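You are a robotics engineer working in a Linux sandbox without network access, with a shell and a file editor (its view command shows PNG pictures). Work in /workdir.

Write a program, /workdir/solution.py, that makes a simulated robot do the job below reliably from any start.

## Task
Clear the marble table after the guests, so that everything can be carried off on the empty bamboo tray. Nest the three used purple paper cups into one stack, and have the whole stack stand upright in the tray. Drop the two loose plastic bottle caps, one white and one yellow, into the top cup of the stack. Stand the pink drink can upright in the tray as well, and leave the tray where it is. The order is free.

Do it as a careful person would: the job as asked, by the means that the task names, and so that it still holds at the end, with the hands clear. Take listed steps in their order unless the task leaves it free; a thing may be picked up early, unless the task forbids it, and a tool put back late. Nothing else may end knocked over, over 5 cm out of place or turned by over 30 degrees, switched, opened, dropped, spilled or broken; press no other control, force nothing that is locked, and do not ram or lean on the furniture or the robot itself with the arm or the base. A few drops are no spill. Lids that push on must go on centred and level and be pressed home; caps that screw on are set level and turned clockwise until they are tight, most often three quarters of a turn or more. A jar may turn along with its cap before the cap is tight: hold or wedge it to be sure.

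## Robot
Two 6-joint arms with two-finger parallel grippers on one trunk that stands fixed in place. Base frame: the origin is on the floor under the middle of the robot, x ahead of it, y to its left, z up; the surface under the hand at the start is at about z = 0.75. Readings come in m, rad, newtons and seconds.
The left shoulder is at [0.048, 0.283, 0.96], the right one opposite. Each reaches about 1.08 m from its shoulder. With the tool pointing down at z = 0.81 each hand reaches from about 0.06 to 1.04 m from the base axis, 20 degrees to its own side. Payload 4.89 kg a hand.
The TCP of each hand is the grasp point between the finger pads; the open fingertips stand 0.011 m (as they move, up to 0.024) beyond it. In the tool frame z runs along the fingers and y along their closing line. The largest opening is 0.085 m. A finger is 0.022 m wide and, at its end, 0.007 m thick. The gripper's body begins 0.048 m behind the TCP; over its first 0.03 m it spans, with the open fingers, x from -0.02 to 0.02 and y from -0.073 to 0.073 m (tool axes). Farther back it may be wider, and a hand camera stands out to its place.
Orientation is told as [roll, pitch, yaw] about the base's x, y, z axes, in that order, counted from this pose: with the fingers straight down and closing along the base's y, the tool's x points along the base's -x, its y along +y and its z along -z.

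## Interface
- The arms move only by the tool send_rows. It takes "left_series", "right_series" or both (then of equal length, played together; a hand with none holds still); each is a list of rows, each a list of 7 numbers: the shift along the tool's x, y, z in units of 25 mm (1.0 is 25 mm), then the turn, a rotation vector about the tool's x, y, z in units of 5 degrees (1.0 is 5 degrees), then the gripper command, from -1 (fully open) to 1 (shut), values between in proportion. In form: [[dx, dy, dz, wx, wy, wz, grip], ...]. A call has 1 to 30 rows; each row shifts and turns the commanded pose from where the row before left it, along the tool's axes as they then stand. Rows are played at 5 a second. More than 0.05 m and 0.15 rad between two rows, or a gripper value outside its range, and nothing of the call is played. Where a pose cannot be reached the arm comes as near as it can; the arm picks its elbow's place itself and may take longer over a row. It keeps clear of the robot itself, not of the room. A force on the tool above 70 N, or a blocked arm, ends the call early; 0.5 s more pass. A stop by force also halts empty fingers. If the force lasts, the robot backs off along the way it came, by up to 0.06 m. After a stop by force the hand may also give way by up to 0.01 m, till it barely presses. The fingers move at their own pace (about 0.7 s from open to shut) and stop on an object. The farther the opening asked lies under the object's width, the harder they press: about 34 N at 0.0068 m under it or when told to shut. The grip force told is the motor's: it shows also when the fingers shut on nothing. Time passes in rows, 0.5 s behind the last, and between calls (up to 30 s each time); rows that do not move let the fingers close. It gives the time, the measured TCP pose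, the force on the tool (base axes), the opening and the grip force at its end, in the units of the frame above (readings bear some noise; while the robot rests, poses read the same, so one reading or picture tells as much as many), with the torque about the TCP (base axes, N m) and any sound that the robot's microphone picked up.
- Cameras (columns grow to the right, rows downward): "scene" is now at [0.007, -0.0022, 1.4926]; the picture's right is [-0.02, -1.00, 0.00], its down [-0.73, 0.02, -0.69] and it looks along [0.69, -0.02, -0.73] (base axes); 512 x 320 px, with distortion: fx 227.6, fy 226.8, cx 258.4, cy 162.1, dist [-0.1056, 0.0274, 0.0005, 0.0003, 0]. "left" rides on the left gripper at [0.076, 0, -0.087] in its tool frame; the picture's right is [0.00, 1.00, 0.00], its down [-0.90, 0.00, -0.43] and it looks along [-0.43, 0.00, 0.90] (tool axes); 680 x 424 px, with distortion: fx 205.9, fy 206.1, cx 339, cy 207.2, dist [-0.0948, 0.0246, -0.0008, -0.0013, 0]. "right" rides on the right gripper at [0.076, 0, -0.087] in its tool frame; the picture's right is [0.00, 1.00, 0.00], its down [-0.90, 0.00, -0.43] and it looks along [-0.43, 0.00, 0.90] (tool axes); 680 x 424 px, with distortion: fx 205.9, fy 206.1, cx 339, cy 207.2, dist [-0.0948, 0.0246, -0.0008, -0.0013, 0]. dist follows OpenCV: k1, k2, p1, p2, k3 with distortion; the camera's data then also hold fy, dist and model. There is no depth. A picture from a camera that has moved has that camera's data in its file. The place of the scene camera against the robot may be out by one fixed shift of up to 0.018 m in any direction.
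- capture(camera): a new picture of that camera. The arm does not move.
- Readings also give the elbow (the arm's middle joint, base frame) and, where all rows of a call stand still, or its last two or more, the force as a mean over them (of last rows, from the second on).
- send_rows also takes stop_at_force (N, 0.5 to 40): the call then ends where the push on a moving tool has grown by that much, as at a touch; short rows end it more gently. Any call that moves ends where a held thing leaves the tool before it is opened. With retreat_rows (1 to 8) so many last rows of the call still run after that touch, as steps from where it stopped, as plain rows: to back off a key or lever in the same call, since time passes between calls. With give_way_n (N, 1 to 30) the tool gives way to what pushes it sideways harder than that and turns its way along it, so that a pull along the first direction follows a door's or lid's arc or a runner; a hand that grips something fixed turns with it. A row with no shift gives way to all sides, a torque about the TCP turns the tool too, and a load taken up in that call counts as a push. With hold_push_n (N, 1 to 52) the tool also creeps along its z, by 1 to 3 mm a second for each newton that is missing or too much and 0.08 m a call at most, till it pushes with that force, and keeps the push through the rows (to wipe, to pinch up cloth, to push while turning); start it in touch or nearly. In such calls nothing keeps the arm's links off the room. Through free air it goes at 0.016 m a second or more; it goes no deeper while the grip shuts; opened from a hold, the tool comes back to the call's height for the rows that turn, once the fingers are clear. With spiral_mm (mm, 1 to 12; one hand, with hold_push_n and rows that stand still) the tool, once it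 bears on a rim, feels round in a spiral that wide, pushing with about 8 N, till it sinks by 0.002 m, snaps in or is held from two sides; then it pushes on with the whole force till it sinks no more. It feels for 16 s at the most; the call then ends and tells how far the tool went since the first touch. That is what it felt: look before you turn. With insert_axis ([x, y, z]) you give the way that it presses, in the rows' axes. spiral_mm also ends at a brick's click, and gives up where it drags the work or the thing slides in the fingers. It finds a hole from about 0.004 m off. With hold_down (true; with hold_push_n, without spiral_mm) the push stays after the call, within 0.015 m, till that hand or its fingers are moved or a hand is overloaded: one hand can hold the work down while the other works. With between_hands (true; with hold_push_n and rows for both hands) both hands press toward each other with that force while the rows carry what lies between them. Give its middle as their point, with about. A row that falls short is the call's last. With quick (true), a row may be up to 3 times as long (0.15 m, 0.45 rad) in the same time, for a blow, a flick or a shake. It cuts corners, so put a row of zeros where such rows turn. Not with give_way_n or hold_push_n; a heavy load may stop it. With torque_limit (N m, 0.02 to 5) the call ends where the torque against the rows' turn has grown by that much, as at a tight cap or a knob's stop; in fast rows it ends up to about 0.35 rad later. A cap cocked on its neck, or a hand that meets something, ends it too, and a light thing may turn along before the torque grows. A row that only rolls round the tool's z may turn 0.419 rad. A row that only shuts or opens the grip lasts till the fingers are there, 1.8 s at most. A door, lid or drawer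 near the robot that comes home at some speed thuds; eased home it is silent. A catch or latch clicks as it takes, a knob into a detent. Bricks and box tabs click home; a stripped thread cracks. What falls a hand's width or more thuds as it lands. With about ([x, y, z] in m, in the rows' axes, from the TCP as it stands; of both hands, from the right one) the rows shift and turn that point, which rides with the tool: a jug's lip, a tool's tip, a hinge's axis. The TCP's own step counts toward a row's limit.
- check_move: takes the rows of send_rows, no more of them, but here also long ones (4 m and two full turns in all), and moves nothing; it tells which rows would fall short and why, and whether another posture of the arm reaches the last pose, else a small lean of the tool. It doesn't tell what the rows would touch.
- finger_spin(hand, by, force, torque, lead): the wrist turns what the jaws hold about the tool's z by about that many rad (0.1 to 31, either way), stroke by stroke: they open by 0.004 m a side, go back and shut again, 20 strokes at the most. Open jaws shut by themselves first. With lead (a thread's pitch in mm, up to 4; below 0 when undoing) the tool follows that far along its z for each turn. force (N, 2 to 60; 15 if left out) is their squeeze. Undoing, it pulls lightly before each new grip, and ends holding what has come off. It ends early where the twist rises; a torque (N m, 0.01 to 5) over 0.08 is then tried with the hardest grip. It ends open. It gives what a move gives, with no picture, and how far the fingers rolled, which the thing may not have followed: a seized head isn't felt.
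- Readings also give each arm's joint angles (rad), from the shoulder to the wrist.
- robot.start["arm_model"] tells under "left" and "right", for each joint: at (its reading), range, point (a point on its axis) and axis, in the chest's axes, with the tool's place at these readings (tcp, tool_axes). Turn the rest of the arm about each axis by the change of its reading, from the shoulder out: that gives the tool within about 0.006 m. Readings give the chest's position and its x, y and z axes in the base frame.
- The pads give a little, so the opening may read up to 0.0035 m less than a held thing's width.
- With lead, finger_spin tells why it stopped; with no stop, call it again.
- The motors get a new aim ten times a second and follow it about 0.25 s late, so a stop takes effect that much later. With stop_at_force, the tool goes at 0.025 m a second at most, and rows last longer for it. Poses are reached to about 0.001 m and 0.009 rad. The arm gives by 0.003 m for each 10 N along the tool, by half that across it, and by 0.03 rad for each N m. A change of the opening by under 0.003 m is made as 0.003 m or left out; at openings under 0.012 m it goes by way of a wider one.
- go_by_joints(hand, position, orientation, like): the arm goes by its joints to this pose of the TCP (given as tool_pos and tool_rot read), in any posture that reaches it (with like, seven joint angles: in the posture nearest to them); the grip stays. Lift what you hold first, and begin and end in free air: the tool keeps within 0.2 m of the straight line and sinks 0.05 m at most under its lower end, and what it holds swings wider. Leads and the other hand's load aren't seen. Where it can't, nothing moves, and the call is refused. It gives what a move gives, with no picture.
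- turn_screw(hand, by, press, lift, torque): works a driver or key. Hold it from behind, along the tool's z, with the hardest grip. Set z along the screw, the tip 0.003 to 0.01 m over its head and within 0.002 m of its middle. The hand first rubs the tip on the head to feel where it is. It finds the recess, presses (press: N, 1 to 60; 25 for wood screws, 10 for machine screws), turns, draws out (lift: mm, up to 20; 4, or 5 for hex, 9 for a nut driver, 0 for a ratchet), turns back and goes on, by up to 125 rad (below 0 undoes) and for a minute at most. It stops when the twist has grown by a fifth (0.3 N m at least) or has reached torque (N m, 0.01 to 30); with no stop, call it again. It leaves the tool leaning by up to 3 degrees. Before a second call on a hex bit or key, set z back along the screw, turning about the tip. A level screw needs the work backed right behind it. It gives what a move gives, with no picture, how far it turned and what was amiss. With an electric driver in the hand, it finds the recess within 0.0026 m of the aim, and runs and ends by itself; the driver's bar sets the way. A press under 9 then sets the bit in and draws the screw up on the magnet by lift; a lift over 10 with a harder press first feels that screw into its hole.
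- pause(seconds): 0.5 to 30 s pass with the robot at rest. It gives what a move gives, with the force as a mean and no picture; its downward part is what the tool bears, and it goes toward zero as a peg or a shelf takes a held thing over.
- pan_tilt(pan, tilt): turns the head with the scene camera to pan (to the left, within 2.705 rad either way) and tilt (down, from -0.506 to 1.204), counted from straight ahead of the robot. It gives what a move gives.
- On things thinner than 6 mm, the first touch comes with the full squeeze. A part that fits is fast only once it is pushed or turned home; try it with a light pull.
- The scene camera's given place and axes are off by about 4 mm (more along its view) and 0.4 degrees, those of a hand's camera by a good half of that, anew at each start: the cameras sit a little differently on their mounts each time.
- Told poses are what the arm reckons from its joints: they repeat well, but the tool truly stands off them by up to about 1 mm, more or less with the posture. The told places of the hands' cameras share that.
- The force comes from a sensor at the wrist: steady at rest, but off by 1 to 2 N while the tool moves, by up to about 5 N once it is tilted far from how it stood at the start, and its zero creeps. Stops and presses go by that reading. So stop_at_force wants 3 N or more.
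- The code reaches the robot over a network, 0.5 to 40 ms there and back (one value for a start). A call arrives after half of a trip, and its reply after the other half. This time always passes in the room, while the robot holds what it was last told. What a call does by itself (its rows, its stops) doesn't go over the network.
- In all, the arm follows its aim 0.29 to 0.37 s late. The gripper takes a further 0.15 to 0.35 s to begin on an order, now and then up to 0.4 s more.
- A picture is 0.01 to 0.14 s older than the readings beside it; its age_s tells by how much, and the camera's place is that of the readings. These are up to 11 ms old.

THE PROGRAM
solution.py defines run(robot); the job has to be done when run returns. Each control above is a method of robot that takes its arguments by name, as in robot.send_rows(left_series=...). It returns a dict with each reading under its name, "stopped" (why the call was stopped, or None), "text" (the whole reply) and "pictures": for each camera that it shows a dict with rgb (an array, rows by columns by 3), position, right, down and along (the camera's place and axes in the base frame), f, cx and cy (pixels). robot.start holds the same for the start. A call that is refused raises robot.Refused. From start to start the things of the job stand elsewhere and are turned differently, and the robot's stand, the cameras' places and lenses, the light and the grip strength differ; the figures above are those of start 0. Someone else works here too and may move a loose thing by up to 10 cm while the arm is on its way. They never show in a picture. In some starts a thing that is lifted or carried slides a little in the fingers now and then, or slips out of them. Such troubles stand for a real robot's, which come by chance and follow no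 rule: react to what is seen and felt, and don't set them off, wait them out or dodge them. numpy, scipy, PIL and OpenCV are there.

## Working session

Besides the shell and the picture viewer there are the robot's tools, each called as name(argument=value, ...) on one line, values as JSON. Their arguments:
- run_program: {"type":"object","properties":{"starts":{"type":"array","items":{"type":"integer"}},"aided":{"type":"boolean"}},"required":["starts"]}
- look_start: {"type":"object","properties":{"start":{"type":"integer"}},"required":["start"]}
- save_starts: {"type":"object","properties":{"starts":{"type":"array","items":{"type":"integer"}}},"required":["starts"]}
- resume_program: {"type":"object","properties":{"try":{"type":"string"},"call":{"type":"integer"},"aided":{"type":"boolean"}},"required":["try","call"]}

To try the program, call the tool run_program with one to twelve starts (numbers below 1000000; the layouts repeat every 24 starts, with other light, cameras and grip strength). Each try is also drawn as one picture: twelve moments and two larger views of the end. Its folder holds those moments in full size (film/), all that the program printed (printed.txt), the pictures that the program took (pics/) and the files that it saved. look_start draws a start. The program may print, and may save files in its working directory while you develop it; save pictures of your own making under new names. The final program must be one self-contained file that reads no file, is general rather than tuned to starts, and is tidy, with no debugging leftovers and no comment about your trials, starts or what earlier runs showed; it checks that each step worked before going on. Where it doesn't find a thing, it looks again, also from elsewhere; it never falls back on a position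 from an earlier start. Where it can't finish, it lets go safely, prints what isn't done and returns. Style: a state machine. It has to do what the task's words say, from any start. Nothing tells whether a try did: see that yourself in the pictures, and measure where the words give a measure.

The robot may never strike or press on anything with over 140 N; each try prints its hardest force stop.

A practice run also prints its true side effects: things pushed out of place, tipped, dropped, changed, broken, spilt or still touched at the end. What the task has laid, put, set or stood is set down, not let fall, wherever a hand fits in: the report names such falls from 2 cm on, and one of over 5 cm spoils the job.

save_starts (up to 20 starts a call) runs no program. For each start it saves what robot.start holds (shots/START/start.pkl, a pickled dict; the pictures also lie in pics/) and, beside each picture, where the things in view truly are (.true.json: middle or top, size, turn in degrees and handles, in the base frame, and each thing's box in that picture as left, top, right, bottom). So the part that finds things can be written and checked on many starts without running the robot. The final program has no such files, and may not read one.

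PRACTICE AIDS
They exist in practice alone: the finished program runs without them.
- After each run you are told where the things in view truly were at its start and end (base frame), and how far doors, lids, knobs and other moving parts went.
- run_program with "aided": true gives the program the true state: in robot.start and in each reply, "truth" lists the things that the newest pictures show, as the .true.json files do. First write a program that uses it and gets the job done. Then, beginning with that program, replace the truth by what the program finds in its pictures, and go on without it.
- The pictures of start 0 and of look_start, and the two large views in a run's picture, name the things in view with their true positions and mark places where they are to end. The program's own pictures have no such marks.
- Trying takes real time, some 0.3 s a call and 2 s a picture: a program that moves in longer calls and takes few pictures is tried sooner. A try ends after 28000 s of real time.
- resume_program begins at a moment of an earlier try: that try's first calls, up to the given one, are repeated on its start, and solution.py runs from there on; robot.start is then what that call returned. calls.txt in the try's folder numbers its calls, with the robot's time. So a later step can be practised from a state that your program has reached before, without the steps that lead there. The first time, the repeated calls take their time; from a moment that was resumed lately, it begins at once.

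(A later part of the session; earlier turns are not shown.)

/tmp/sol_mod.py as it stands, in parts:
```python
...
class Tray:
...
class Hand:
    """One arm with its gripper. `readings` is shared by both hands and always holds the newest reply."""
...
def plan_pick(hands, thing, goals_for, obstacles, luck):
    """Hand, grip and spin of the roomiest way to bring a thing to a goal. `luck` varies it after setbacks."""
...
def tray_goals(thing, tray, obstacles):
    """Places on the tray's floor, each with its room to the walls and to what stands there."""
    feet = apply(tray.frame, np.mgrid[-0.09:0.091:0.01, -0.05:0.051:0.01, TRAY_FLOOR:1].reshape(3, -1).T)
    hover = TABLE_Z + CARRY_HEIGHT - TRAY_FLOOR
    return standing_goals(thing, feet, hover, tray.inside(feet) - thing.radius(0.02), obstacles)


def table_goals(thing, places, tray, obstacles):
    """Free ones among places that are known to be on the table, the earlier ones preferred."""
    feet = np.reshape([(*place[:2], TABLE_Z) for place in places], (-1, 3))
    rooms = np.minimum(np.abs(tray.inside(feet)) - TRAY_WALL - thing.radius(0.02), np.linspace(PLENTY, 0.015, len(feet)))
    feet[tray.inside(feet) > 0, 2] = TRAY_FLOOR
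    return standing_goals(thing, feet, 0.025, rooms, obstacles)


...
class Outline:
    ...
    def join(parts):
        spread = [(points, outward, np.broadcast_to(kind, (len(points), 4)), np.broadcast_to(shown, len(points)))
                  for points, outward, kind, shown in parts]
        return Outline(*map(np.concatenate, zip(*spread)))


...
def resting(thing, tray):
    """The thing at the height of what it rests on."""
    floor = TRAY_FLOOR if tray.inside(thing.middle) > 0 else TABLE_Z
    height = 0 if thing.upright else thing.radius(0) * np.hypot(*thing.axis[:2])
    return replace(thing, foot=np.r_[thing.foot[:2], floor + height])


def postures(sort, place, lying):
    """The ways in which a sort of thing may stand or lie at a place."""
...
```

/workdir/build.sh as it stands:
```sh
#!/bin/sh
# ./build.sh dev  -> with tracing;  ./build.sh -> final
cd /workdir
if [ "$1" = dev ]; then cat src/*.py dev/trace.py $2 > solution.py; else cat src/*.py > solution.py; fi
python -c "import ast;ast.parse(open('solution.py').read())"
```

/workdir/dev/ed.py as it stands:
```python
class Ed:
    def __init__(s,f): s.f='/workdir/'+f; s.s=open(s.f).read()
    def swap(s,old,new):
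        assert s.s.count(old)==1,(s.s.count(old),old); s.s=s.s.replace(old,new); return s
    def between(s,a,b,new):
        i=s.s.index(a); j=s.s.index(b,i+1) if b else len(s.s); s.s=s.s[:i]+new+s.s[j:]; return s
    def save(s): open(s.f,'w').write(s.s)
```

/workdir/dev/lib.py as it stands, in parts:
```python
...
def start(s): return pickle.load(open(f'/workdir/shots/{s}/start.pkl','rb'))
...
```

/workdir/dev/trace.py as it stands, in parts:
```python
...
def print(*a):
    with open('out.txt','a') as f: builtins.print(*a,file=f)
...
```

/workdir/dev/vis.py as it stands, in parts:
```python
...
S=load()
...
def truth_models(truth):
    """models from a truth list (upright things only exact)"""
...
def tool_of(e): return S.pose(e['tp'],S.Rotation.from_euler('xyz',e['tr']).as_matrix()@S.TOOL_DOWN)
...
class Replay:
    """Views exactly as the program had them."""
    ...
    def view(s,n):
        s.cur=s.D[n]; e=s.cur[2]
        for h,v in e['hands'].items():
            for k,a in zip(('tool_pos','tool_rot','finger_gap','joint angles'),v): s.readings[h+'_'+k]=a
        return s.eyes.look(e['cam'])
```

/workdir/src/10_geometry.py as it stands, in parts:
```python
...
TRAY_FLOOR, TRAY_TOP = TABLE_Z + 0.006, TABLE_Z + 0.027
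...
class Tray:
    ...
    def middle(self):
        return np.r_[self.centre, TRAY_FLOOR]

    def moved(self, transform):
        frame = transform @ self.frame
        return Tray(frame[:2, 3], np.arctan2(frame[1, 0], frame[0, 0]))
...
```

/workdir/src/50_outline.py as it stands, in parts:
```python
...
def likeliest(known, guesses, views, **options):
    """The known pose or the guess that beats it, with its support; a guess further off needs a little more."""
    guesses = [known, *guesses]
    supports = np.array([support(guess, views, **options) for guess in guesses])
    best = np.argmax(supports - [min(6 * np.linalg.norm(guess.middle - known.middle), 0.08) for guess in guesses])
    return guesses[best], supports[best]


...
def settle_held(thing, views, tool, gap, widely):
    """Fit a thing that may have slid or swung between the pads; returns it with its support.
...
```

```bash
cd /workdir && python - <<'EOF'
import sys; sys.path.insert(0,'dev')
from ed import Ed
e=Ed('src/50_outline.py')
e.swap('guess.middle - known.middle','guess.foot - known.foot')
e.save()
e=Ed('src/10_geometry.py')
e.swap('''        return np.r_[self.centre, TRAY_FLOOR]
''','''        return np.r_[self.centre, TRAY_FLOOR]

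    foot = middle
''')
e.save()
EOF
./build.sh dev; cd dev; cat > t_a40b.py <<'EOF'
from vis import *
R=Replay('013_start40')
for n,sc in ((94,None),(96,97),(99,None),(101,104),(106,107)):
    v=[R.view(n)]; e=R.cur[2]
    can=[m for m in truth_models(e['truth']) if getattr(m,'kind','')=='can'][0]
    if sc: v.append(R.view(sc))
    for w in (False,True):
        g,s=S.settle_held(can,v,tool_of(e),e['gap'],w); print(n,w,((g.foot-can.foot)*1000).round(),g.axis.round(2),round(s,2))
EOF
python t_a40b.py; python ksim.py plain,cup 1 | tail
```

```text
94 False [ 3.  5. -4.] [-0.02 -0.02  1.  ] 0.68
94 True [5. 6. 4.] [-0.05 -0.04  1.  ] 0.7
96 False [ 4.  4. -4.] [-0.02 -0.02  1.  ] 0.73
96 True [ 4.  4. -4.] [-0.02 -0.02  1.  ] 0.73
99 False [ 3.  5. -4.] [-0.02 -0.03  1.  ] 0.74
99 True [ 3.  5. -4.] [-0.02 -0.03  1.  ] 0.74
101 False [-1.  1. -1.] [ 0. -0.  1.] 0.79
101 True [-1.  1. -1.] [ 0. -0.  1.] 0.79
106 False [ 1.  2. -2.] [-0.   -0.01  1.  ] 0.64
106 True [ 1.  2. -2.] [-0.   -0.01  1.  ] 0.64
(3, 'cup', 0) ['Not done: the cups are not in one stack; a cup does not stand in the tray'] {}  tight 0.016 arms 0.34 
48 done 47 cpu 3.9
```

run_program(starts=[44,52,53,54,55,56,57,58,59,60,61,62], aided=true)

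```text
start 44: the program ran to its end; ended at 808 s after 631 calls; force stops 0; side effects: cup right tipped; picture: runs/016_start44/film.png
truly, at the start (base frame, m): used paper cup middle [0.763, 0.112, 0.827], turned 135.0 degrees; used paper cup middle [0.673, -0.353, 0.827], turned 110.0 degrees; cup far top [0.763, 0.112, 0.759], turned 135.0 degrees; used paper cup middle [0.659, -0.051, 0.827], turned -178.0 degrees; bamboo tray top [1.028, 0.231, 0.756], turned -35.0 degrees; lid middle [0.549, -0.3, 0.757], turned -90.0 degrees; cup right top [0.673, -0.353, 0.759], turned 110.0 degrees; lid middle [0.569, 0.14, 0.757], turned -90.0 degrees; drink can middle [0.64, 0.482, 0.807], turned 59.0 degrees
truly, at the end (base frame, m): used paper cup middle [0.659, -0.051, 0.846], turned 137.0 degrees; used paper cup middle [0.596, -0.085, 0.788], turned -157.0 degrees; used paper cup middle [0.659, -0.051, 0.827], turned -178.0 degrees; bamboo tray top [1.028, 0.231, 0.756], turned -35.0 degrees; cup right top [0.557, -0.029, 0.78], turned -157.0 degrees; drink can middle [1.045, 0.227, 0.813], turned -4.0 degrees
['Setback: the right arm stopped: stopped in row 6 (right hand): the held thing left the tool; the commanded pose is now the measured one', 'Setback: the left arm stopped: stopped in row 3 (left hand): the held thing left the tool; the commanded pose is now the measured one', 'Not done: the cups are not in one stack; a cup does not stand in the tray; a cup does not stand in the tray']

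start 52: the program ran to its end; ended at 303 s after 226 calls; force stops 0; side effects: none; picture: runs/016_start52/film.png
truly, at the start (base frame, m): used paper cup middle [0.617, 0.22, 0.827], turned -125.0 degrees; used paper cup middle [0.688, -0.289, 0.827], turned -110.0 degrees; cup far top [0.617, 0.22, 0.759], turned -125.0 degrees; used paper cup middle [0.605, -0.103, 0.827], turned 140.0 degrees; bamboo tray top [0.988, 0.044, 0.756], turned 24.0 degrees; lid middle [0.497, -0.25, 0.757], turned -90.0 degrees; cup right top [0.688, -0.289, 0.759], turned -110.0 degrees; lid middle [0.517, 0.19, 0.757], turned -90.0 degrees; drink can middle [0.551, 0.523, 0.807], turned 77.0 degrees
truly, at the end (base frame, m): used paper cup middle [0.938, -0.012, 0.85], turned -111.0 degrees; cup near top [0.938, -0.012, 0.765], turned 155.0 degrees; used paper cup middle [0.938, -0.012, 0.868], turned -102.0 degrees; cup far top [0.938, -0.012, 0.781], turned -111.0 degrees; used paper cup middle [0.938, -0.012, 0.833], turned 155.0 degrees; bamboo tray top [0.988, 0.044, 0.756], turned 24.0 degrees; cup right top [0.938, -0.012, 0.799], turned -102.0 degrees; drink can middle [0.982, 0.078, 0.813], turned -16.0 degrees
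['Setback: the cup is not where it was', 'Done.']

start 53: the program ran to its end; ended at 307 s after 223 calls; force stops 0; side effects: none; picture: runs/016_start53/film.png
truly, at the start (base frame, m): used paper cup middle [0.563, 0.113, 0.827], turned 166.0 degrees; used paper cup middle [0.536, -0.239, 0.827], turned 31.0 degrees; cup far top [0.563, 0.113, 0.759], turned 166.0 degrees; used paper cup middle [0.621, -0.069, 0.827], turned -59.0 degrees; bamboo tray top [1.006, -0.048, 0.756], turned 128.0 degrees; lid middle [0.44, -0.313, 0.757], turned -90.0 degrees; cup right top [0.536, -0.239, 0.759], turned 31.0 degrees; lid middle [0.46, 0.127, 0.757], turned -90.0 degrees; drink can middle [0.597, 0.328, 0.807], turned 81.0 degrees
truly, at the end (base frame, m): used paper cup middle [1.016, -0.117, 0.847], turned 174.0 degrees; cup near top [1.016, -0.117, 0.765], turned -60.0 degrees; used paper cup middle [1.015, -0.117, 0.862], turned 14.0 degrees; cup far top [1.015, -0.117, 0.778], turned 174.0 degrees; used paper cup middle [1.016, -0.117, 0.833], turned -60.0 degrees; bamboo tray top [1.006, -0.048, 0.756], turned 128.0 degrees; cup right top [1.015, -0.117, 0.793], turned 14.0 degrees; drink can middle [0.937, -0.01, 0.813], turned 22.0 degrees
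['Setback: the cup is not where it was', 'Done.']

start 54: the program ran to its end; ended at 351 s after 245 calls; force stops 0; side effects: none; picture: runs/016_start54/film.png
truly, at the start (base frame, m): used paper cup middle [0.713, 0.123, 0.827], turned 19.0 degrees; cup near top [0.69, -0.088, 0.759], turned 174.0 degrees; used paper cup middle [0.656, -0.311, 0.827], turned 70.0 degrees; cup far top [0.713, 0.123, 0.759], turned 19.0 degrees; used paper cup middle [0.69, -0.088, 0.827], turned 174.0 degrees; bamboo tray top [1.008, -0.031, 0.756], turned 139.0 degrees; lid middle [0.515, -0.35, 0.757], turned -90.0 degrees; cup right top [0.656, -0.311, 0.759], turned 70.0 degrees; lid middle [0.535, 0.09, 0.757], turned -90.0 degrees; drink can middle [0.745, 0.29, 0.807], turned -30.0 degrees
truly, at the end (base frame, m): used paper cup middle [1.039, -0.103, 0.852], turned 38.0 degrees; cup near top [1.039, -0.103, 0.765], turned -171.0 degrees; used paper cup middle [1.039, -0.103, 0.865], turned 128.0 degrees; cup far top [1.039, -0.103, 0.783], turned 38.0 degrees; used paper cup middle [1.039, -0.103, 0.833], turned -171.0 degrees; bamboo tray top [1.008, -0.031, 0.756], turned 139.0 degrees; cup right top [1.039, -0.103, 0.796], turned 128.0 degrees; drink can middle [0.932, -0.009, 0.813], turned -59.0 degrees
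['Setback: the fingers did not close on the cup', 'Setback: the left arm stopped: stopped in row 5 (left hand): the held thing left the tool; the commanded pose is now the measured one', 'Done.']

start 55: the program ran to its end; ended at 306 s after 222 calls; force stops 0; side effects: none; picture: runs/016_start55/film.png
truly, at the start (base frame, m): used paper cup middle [0.724, 0.023, 0.827], turned -59.0 degrees; cup near top [0.673, -0.124, 0.759], turned -126.0 degrees; used paper cup middle [0.67, -0.33, 0.827], turned 15.0 degrees; cup far top [0.724, 0.023, 0.759], turned -59.0 degrees; used paper cup middle [0.673, -0.124, 0.827], turned -126.0 degrees; bamboo tray top [0.842, 0.23, 0.756], turned 179.0 degrees; lid middle [0.54, -0.338, 0.757], turned -90.0 degrees; cup right top [0.67, -0.33, 0.759], turned 15.0 degrees; lid middle [0.56, 0.102, 0.757], turned -90.0 degrees; drink can middle [0.611, 0.205, 0.807], turned 76.0 degrees
truly, at the end (base frame, m): used paper cup middle [0.774, 0.199, 0.848], turned -71.0 degrees; cup near top [0.773, 0.199, 0.765], turned -126.0 degrees; used paper cup middle [0.774, 0.198, 0.866], turned 45.0 degrees; cup far top [0.774, 0.199, 0.779], turned -71.0 degrees; used paper cup middle [0.773, 0.199, 0.833], turned -126.0 degrees; bamboo tray top [0.842, 0.23, 0.756], turned 179.0 degrees; cup right top [0.774, 0.198, 0.798], turned 45.0 degrees; drink can middle [0.852, 0.259, 0.813], turned 62.0 degrees
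['Setback: the cup is not where it was', 'Done.']

start 56: the program ran to its end; ended at 380 s after 285 calls; force stops 0; side effects: none; picture: runs/016_start56/film.png
truly, at the start (base frame, m): used paper cup middle [0.77, 0.3, 0.827], turned -161.0 degrees; cup near top [0.77, 0.055, 0.759], turned -31.0 degrees; used paper cup middle [0.643, -0.101, 0.827], turned -62.0 degrees; cup far top [0.77, 0.3, 0.759], turned -161.0 degrees; used paper cup middle [0.77, 0.055, 0.827], turned -31.0 degrees; bamboo tray top [1.05, 0.118, 0.756], turned -149.0 degrees; lid middle [0.551, -0.25, 0.757], turned -90.0 degrees; cup right top [0.643, -0.101, 0.759], turned -62.0 degrees; lid middle [0.571, 0.19, 0.757], turned -90.0 degrees; drink can middle [0.564, 0.464, 0.807], turned 91.0 degrees
truly, at the end (base frame, m): used paper cup middle [0.991, 0.073, 0.85], turned 153.0 degrees; cup near top [0.991, 0.073, 0.765], turned -31.0 degrees; used paper cup middle [0.991, 0.073, 0.868], turned -34.0 degrees; cup far top [0.991, 0.073, 0.781], turned 153.0 degrees; used paper cup middle [0.991, 0.073, 0.833], turned -31.0 degrees; bamboo tray top [1.05, 0.118, 0.756], turned -149.0 degrees; cup right top [0.991, 0.073, 0.799], turned -34.0 degrees; drink can middle [1.05, 0.15, 0.813], turned 13.0 degrees
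['Setback: the cup slipped out of the fingers', 'Setback: the cup has slid toward the fingertips', 'Setback: the right arm stopped: stopped in row 3 (right hand): the held thing left the tool; the commanded pose is now the measured one', 'Done.']

start 57: the program ran to its end; ended at 288 s after 208 calls; force stops 0; side effects: none; picture: runs/016_start57/film.png
truly, at the start (base frame, m): used paper cup middle [0.778, 0.092, 0.827], turned -41.0 degrees; cup near top [0.641, -0.074, 0.759], turned 115.0 degrees; used paper cup middle [0.727, -0.319, 0.827], turned -48.0 degrees; cup far top [0.778, 0.092, 0.759], turned -41.0 degrees; used paper cup middle [0.641, -0.074, 0.827], turned 115.0 degrees; bamboo tray top [1.015, 0.037, 0.756], turned -84.0 degrees; lid middle [0.59, -0.352, 0.757], turned -90.0 degrees; cup right top [0.727, -0.319, 0.759], turned -48.0 degrees; lid middle [0.61, 0.088, 0.757], turned -90.0 degrees; drink can middle [0.651, 0.289, 0.807], turned 43.0 degrees
truly, at the end (base frame, m): used paper cup middle [0.991, -0.035, 0.85], turned -42.0 degrees; cup near top [0.991, -0.035, 0.765], turned 115.0 degrees; used paper cup middle [0.991, -0.035, 0.867], turned -20.0 degrees; cup far top [0.991, -0.035, 0.782], turned -42.0 degrees; used paper cup middle [0.991, -0.035, 0.833], turned 115.0 degrees; bamboo tray top [1.015, 0.037, 0.756], turned -84.0 degrees; cup right top [0.991, -0.035, 0.798], turned -20.0 degrees; drink can middle [0.977, 0.102, 0.813], turned 27.0 degrees
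['Done.']

start 58: the program ran to its end; ended at 288 s after 210 calls; force stops 0; side effects: none; picture: runs/016_start58/film.png
truly, at the start (base frame, m): used paper cup middle [0.727, 0.418, 0.827], turned 29.0 degrees; used paper cup middle [0.667, -0.182, 0.827], turned 64.0 degrees; cup far top [0.727, 0.418, 0.759], turned 29.0 degrees; used paper cup middle [0.644, 0.042, 0.827], turned -32.0 degrees; bamboo tray top [0.887, 0.187, 0.756], turned -20.0 degrees; lid middle [0.54, -0.221, 0.757], turned -90.0 degrees; cup right top [0.667, -0.182, 0.759], turned 64.0 degrees; lid middle [0.56, 0.219, 0.757], turned -90.0 degrees; drink can middle [0.605, 0.379, 0.807], turned -103.0 degrees
truly, at the end (base frame, m): used paper cup middle [0.882, 0.155, 0.847], turned -2.0 degrees; cup near top [0.882, 0.155, 0.765], turned -2.0 degrees; used paper cup middle [0.882, 0.155, 0.86], turned 89.0 degrees; cup far top [0.882, 0.155, 0.778], turned -2.0 degrees; used paper cup middle [0.882, 0.155, 0.833], turned -2.0 degrees; bamboo tray top [0.887, 0.187, 0.756], turned -20.0 degrees; cup right top [0.882, 0.155, 0.792], turned 89.0 degrees; drink can middle [0.832, 0.238, 0.813], turned -133.0 degrees
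['Done.']

start 59: the program ran to its end; ended at 343 s after 249 calls; force stops 0; side effects: none; picture: runs/016_start59/film.png
truly, at the start (base frame, m): used paper cup middle [0.736, 0.03, 0.827], turned 114.0 degrees; cup near top [0.761, -0.139, 0.759], turned -114.0 degrees; used paper cup middle [0.803, -0.334, 0.827], turned 31.0 degrees; cup far top [0.736, 0.03, 0.759], turned 114.0 degrees; used paper cup middle [0.761, -0.139, 0.827], turned -114.0 degrees; bamboo tray top [1.014, 0.259, 0.756], turned 159.0 degrees; lid middle [0.675, -0.3, 0.757], turned -90.0 degrees; cup right top [0.803, -0.334, 0.759], turned 31.0 degrees; lid middle [0.695, 0.14, 0.757], turned -90.0 degrees; drink can middle [0.775, 0.332, 0.807], turned 99.0 degrees
truly, at the end (base frame, m): used paper cup middle [0.679, -0.293, 0.827], turned -42.0 degrees; cup near top [0.954, 0.313, 0.765], turned -103.0 degrees; used paper cup middle [0.954, 0.313, 0.847], turned 77.0 degrees; cup far top [0.679, -0.293, 0.759], turned -42.0 degrees; used paper cup middle [0.954, 0.313, 0.833], turned -103.0 degrees; bamboo tray top [1.014, 0.259, 0.756], turned 159.0 degrees; cup right top [0.954, 0.313, 0.778], turned 77.0 degrees; drink can middle [1.001, 0.231, 0.813], turned 85.0 degrees
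['Setback: the left arm stopped: stopped in row 8 (left hand): the held thing left the tool; the commanded pose is now the measured one', 'Not done: the cups are not in one stack; a cup does not stand in the tray']

start 60: the program ran to its end; ended at 299 s after 218 calls; force stops 0; side effects: none; picture: runs/016_start60/film.png
truly, at the start (base frame, m): used paper cup middle [0.632, 0.106, 0.827], turned 106.0 degrees; cup near top [0.694, -0.131, 0.759], turned -19.0 degrees; used paper cup middle [0.668, -0.32, 0.827], turned -102.0 degrees; cup far top [0.632, 0.106, 0.759], turned 106.0 degrees; used paper cup middle [0.694, -0.131, 0.827], turned -19.0 degrees; bamboo tray top [0.927, 0.197, 0.756], turned -151.0 degrees; lid middle [0.514, -0.35, 0.757], turned -90.0 degrees; cup right top [0.668, -0.32, 0.759], turned -102.0 degrees; lid middle [0.534, 0.09, 0.757], turned -90.0 degrees; drink can middle [0.624, 0.411, 0.807], turned -51.0 degrees
truly, at the end (base frame, m): used paper cup middle [0.886, 0.14, 0.833], turned 136.0 degrees; cup near top [0.886, 0.14, 0.778], turned 10.0 degrees; used paper cup middle [0.886, 0.14, 0.864], turned 22.0 degrees; cup far top [0.886, 0.14, 0.765], turned 136.0 degrees; used paper cup middle [0.886, 0.14, 0.847], turned 10.0 degrees; bamboo tray top [0.927, 0.197, 0.756], turned -151.0 degrees; cup right top [0.886, 0.139, 0.796], turned 22.0 degrees; drink can middle [0.92, 0.23, 0.813], turned -96.0 degrees
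['Done.']

start 61: the program ran to its end; ended at 359 s after 265 calls; force stops 0; side effects: none; picture: runs/016_start61/film.png
truly, at the start (base frame, m): used paper cup middle [0.708, 0.17, 0.827], turned -120.0 degrees; cup near top [0.594, 0.007, 0.759], turned -97.0 degrees; used paper cup middle [0.606, -0.153, 0.827], turned 26.0 degrees; cup far top [0.708, 0.17, 0.759], turned -120.0 degrees; used paper cup middle [0.594, 0.007, 0.827], turned -97.0 degrees; bamboo tray top [0.902, 0.189, 0.756], turned 81.0 degrees; lid middle [0.504, -0.3, 0.757], turned -90.0 degrees; lid middle [0.524, 0.14, 0.757], turned -90.0 degrees; drink can middle [0.593, 0.467, 0.807], turned 139.0 degrees
truly, at the end (base frame, m): used paper cup middle [0.861, 0.143, 0.85], turned -114.0 degrees; cup near top [0.861, 0.143, 0.765], turned -82.0 degrees; used paper cup middle [0.861, 0.143, 0.865], turned 51.0 degrees; cup far top [0.861, 0.143, 0.781], turned -114.0 degrees; used paper cup middle [0.861, 0.143, 0.833], turned -82.0 degrees; bamboo tray top [0.902, 0.189, 0.756], turned 81.0 degrees; cup right top [0.861, 0.143, 0.797], turned 51.0 degrees; drink can middle [0.881, 0.261, 0.813], turned 85.0 degrees
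['Setback: the cup slipped out of the fingers', 'Setback: the left arm stopped: stopped in row 10 (left hand): the held thing left the tool; the commanded pose is now the measured one', 'Setback: the left arm stopped: stopped in row 3 (left hand): the held thing left the tool; the commanded pose is now the measured one', 'Done.']

start 62: the program ran to its end; ended at 348 s after 249 calls; force stops 0; side effects: none; picture: runs/016_start62/film.png
truly, at the start (base frame, m): used paper cup middle [0.723, 0.261, 0.827], turned 44.0 degrees; cup near top [0.725, -0.138, 0.759], turned 159.0 degrees; used paper cup middle [0.574, -0.265, 0.827], turned -23.0 degrees; cup far top [0.723, 0.261, 0.759], turned 44.0 degrees; used paper cup middle [0.725, -0.138, 0.827], turned 159.0 degrees; bamboo tray top [1.014, 0.028, 0.756], turned -74.0 degrees; lid middle [0.54, -0.384, 0.757], turned -90.0 degrees; cup right top [0.574, -0.265, 0.759], turned -23.0 degrees; lid middle [0.56, 0.056, 0.757], turned -90.0 degrees; drink can middle [0.573, 0.216, 0.807], turned 168.0 degrees
truly, at the end (base frame, m): used paper cup middle [1.004, -0.051, 0.852], turned 59.0 degrees; cup near top [1.004, -0.051, 0.765], turned 158.0 degrees; used paper cup middle [1.004, -0.051, 0.869], turned -54.0 degrees; cup far top [1.004, -0.051, 0.783], turned 59.0 degrees; used paper cup middle [1.004, -0.051, 0.833], turned 158.0 degrees; bamboo tray top [1.014, 0.028, 0.756], turned -74.0 degrees; cup right top [1.004, -0.051, 0.8], turned -54.0 degrees; drink can middle [0.961, 0.087, 0.813], turned 150.0 degrees
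['Setback: the left arm stopped: stopped in row 7 (left hand): the held thing left the tool; the commanded pose is now the measured one', 'Setback: the left arm stopped: stopped in row 6 (left hand): the held thing left the tool; the commanded pose is now the measured one', 'Done.']
```

```bash
cd /workdir && F='survey|choose|Setback|Not done|CHANGED'; short(){ sed -E "s/err\[[^]]*\]\/[0-9]+//g; s/\('(can|tray)', [^)]*\)//g; s/stopped in row.*//" | cut -c1-230; }; grep -E "$F" runs/016_start44/out.txt | short | head -24; echo; grep -B4 -A9 -E "Setback" runs/016_start59/out.txt | short; grep -E "survey|choose" runs/016_start59/out.txt | tail -n +5 | short; grep -B3 "did not close" runs/016_start54/out.txt | cut -c1-170
```

```text
  42.1 #21 survey (1.6s) ('cup', [0.659, -0.052, 0.828], 0) ('cup', [0.763, 0.11, 0.828], 0) ('cup', [0.674, -0.352, 0.828], 0)  ('yellow', [0.569, 0.138, 0.758], 0) ('white', [0.549, -0.299, 0.758], 0)  missing [] in set()
  42.1 #21 choose (0.0s) ('cup', [0.763, 0.11, 0.828], 0) left spin 345 flipped False cost 0.000
  82.1 #53 survey (1.3s) ('cupx2', [0.658, -0.051, 0.828], 0) ('cup', [0.673, -0.351, 0.828], 0)  ('white', [0.549, -0.298, 0.758], 0) ('yellow', [0.569, 0.139, 0.758], 0)  missing [] in set()
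  82.1 #53 choose (0.0s) ('cup', [0.673, -0.351, 0.828], 0) right spin 0 flipped False cost 0.000
Setback: the right arm stopped: 
 109.5 #74 survey (2.9s)  ('cupx2', [0.659, -0.051, 0.828], 0) ('yellow', [0.569, 0.139, 0.758], 0) ('white', [0.549, -0.298, 0.758], 0) ('cup', [0.596, -0.084, 0.788], 84)  missing [] in set()
 109.5 #74 choose (3.7s)  left spin 29 flipped False cost 0.000
Setback: the left arm stopped: 
 141.2 #91 survey (1.8s) ('cupx2', [0.658, -0.051, 0.828], 0)  ('white', [0.549, -0.299, 0.758], 0) ('yellow', [0.569, 0.139, 0.758], 0) ('cup', [0.596, -0.084, 0.788], 84)  missing [] in set()
 141.2 #91 choose (3.5s)  left spin 45 flipped False cost 0.000
 188.8 #128 survey (1.9s)  ('cupx2', [0.658, -0.051, 0.828], 0) ('white', [0.549, -0.298, 0.758], 0) ('yellow', [0.569, 0.139, 0.758], 0) ('cup', [0.596, -0.084, 0.788], 84)  missing [] in set()
 188.8 #128 choose (1.7s) ('white', [0.549, -0.298, 0.758], 0) right spin 0 flipped False cost 0.000
 228.6 #157 survey (1.5s)  ('cupx2', [0.658, -0.051, 0.828], 0) ('yellow', [0.569, 0.139, 0.758], 0) ('cup', [0.596, -0.084, 0.788], 84)  missing [] in {'white'}
 228.6 #157 choose (1.1s) ('yellow', [0.569, 0.139, 0.758], 0) left spin 345 flipped False cost 0.000
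 265.4 #185 survey (1.5s)  ('cupx2', [0.659, -0.051, 0.828], 0) ('cup', [0.596, -0.084, 0.788], 84)  missing [] in {'yellow', 'white'}
 265.4 #185 choose (2.4s)  left spin 0 flipped False cost 0.000
 303.6 #218 survey (1.8s) ('cupx2', [0.658, -0.051, 0.828], 0)  ('cup', [0.596, -0.083, 0.788], 84)  missing [] in {'yellow', 'white'}
 303.6 #218 choose (3.3s)  left spin 0 flipped False cost 0.000
 343.4 #251 survey (1.7s) ('cupx2', [0.658, -0.051, 0.828], 0)  ('cup', [0.596, -0.083, 0.788], 84)  missing [] in {'yellow', 'white'}
 343.4 #251 choose (3.0s)  left spin 0 flipped False cost 0.000
 382.7 #284 survey (1.6s) ('cupx2', [0.658, -0.051, 0.828], 0)  ('cup', [0.596, -0.083, 0.788], 84)  missing [] in {'yellow', 'white'}
 382.7 #284 choose (3.1s)  left spin 0 flipped False cost 0.000
 421.9 #317 survey (1.6s)  ('cupx2', [0.658, -0.051, 0.828], 0) ('cup', [0.596, -0.084, 0.788], 84)  missing [] in {'yellow', 'white'}
 421.9 #317 choose (3.1s)  left spin 0 flipped False cost 0.000

  57.5 #32 check_hold (0.3s) ('cup', [0.737, 0.03, 0.876], 0) gap 0.0052 bite 0.027 
  59.8 #34 check_hold (0.3s) ('cup', [0.741, 0.008, 0.876], 0) gap 0.0052 bite 0.027 
  62.1 #36 check_hold (0.3s) ('cup', [0.744, -0.015, 0.876], 0) gap 0.0052 bite 0.027 
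    STOP 37 send_rows 
Setback: the left arm stopped: 
    grip 38 left asked 0.0340 gap 0.0340 force 0.0
  67.6 #39 recover (0.0s) 
  73.2 #44 survey (3.3s) ('cup', [0.766, -0.139, 0.828], 0) ('cup', [0.806, -0.335, 0.828], 0)  ('white', [0.675, -0.3, 0.758], 0) ('yellow', [0.695, 0.14, 0.758], 0) ('cupx2', [0.812, 0.054, 0.788], 84)  missing [] in set()
  73.2 #44 choose (0.0s) ('cup', [0.806, -0.335, 0.828], 0) right spin 0 flipped False cost 0.000
  85.7 #50 approach (0.2s) ('cup', [0.804, -0.333, 0.828], 0) 
    grip 51 right asked 0.0000 gap 0.0052 force 36.2
  88.8 #52 grasp (0.0s) ('cup', [0.804, -0.333, 0.852], 0) gap 0.0052 bite 0.027 
  88.8 #53 check_hold (0.3s) ('cup', [0.804, -0.333, 0.852], 0) gap 0.0052 bite 0.027 
  88.8 #53 lay_route (0.0s) goal ('cup', [0.766, -0.139, 0.857], 0) room 0.030 legs 4
 115.8 #76 survey (2.8s) ('cupx2', [0.765, -0.14, 0.828], 0)  ('white', [0.675, -0.301, 0.758], 0) ('yellow', [0.695, 0.14, 0.758], 0) ('cupx2', [0.812, 0.055, 0.788], 84)  missing [] in set()
 115.8 #76 choose (2.4s)  left spin 0 flipped False cost 0.000
 155.3 #106 survey (2.7s) ('cupx2', [0.765, -0.139, 0.828], 0)  ('white', [0.675, -0.3, 0.758], 0) ('yellow', [0.695, 0.14, 0.758], 0) ('cupx2', [0.812, 0.054, 0.788], 84)  missing [] in set()
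 155.3 #106 choose (0.0s) ('white', [0.675, -0.3, 0.758], 0) right spin 0 flipped False cost 0.000
 190.6 #134 survey (2.6s) ('cupx2', [0.765, -0.14, 0.828], 0)  ('yellow', [0.695, 0.14, 0.758], 0) ('cupx2', [0.812, 0.054, 0.788], 84)  missing [] in {'white'}
 190.6 #134 choose (0.7s) ('yellow', [0.695, 0.14, 0.758], 0) right spin 345 flipped False cost 0.000
 230.8 #163 survey (2.2s) ('cupx2', [0.765, -0.139, 0.828], 0)  ('cupx2', [0.812, 0.055, 0.788], 84)  missing [] in {'white', 'yellow'}
 230.8 #163 choose (0.9s) ('cupx2', [0.765, -0.139, 0.828], 0) left spin 330 flipped True cost 0.000
 288.3 #201 survey (2.5s) ('cupx2', [0.953, 0.312, 0.834], 0)  ('cupx2', [0.812, 0.055, 0.788], 84)  missing [] in {'white', 'yellow'}
 288.3 #201 choose (0.0s) ('cupx2', [0.812, 0.055, 0.788], 84) right spin 0 flipped False cost 0.000
 342.2 #246 survey (0.9s) ('cup', [0.678, -0.292, 0.828], 0) ('cupx2', [0.952, 0.312, 0.833], 0)   missing [] in {'white', 'yellow'}
 342.2 #246 choose (0.0s) 
  44.3 #21 choose (0.0s) ('cup', [0.713, 0.122, 0.828], 0) left spin 0 flipped False cost 0.000
  55.3 #27 approach (0.2s) ('cup', [0.716, 0.123, 0.828], 0) err[-3.0, -2.0, -0.0]/0
    grip 28 left asked 0.0000 gap 0.0000 force 17.5
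Setback: the fingers did not close on the cup
```

```bash
cd /workdir/dev && cat > t_lie.py <<'EOF'
import os; os.environ['OMP_NUM_THREADS']=os.environ['OPENBLAS_NUM_THREADS']='1'
from vis import *
from multiprocessing import Pool
st=start(0)
class R: start=st
hands=[S.Hand(R,h,st) for h in S.HANDS]
tray=S.Tray(np.array([1.0,0.1]),0.3)
def one(a):
    sort,cnt,p=a; row=''
    for m in [m for m in S.postures(sort,np.r_[p,0.75],True) if m.count==cnt][::2]:
        m=S.resting(m,tray)
        gf=(lambda g:S.table_goals(m,[m.middle,(0.6,0.1),(0.55,-0.2),(0.6,0.3)],tray,[m,tray])) if sort=='cup' else (lambda g:S.tray_goals(m,tray,[m,tray]))
        r=S.plan_pick(hands,m,gf,[m,tray],lambda n:np.zeros(n))
        row+='.' if not r else (r[0].name[0].upper() if r[1].width>0.06 else r[0].name[0])
    return row
P=[(0.45,-0.25),(0.45,0.1),(0.62,-0.25),(0.62,-0.05),(0.62,0.25),(0.78,-0.1),(0.78,0.3)]
if __name__=='__main__':
    for sort,cnt in (('cup',1),('cup',3),('can',1)):
        with Pool(2) as p: print(sort,cnt,' '.join(p.map(one,[(sort,cnt,q) for q in P],1)))
EOF
time python t_lie.py
```

```text
cup 1 LRRRRRRRRRRR LLLLLLLRRRRR LRRRRRRRRRRR RLLLLLRRRRRR RLLLLLLLLLLL RRRLLLLRRRRR .LLLLLLLLLLL
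cup 3 LRRRRRRRRRRR LLLLLLLRRRRR LRRRRRRRRRRR LLLLLLRRRRRR RLLLLLLLLLLL RRRLLLLRRRRR .LLLLLLLLLLL
can 1 RRRRRLLL.RRR LRRRRRRLLLLL RRRRRRLLRRRR RLRRRRRLRRRR LLLLLRRLLLLL ..LLRRLLRRR. ..LLLLRLLLL.
real	0m15.666s
user	0m24.706s
sys	0m2.578s
```

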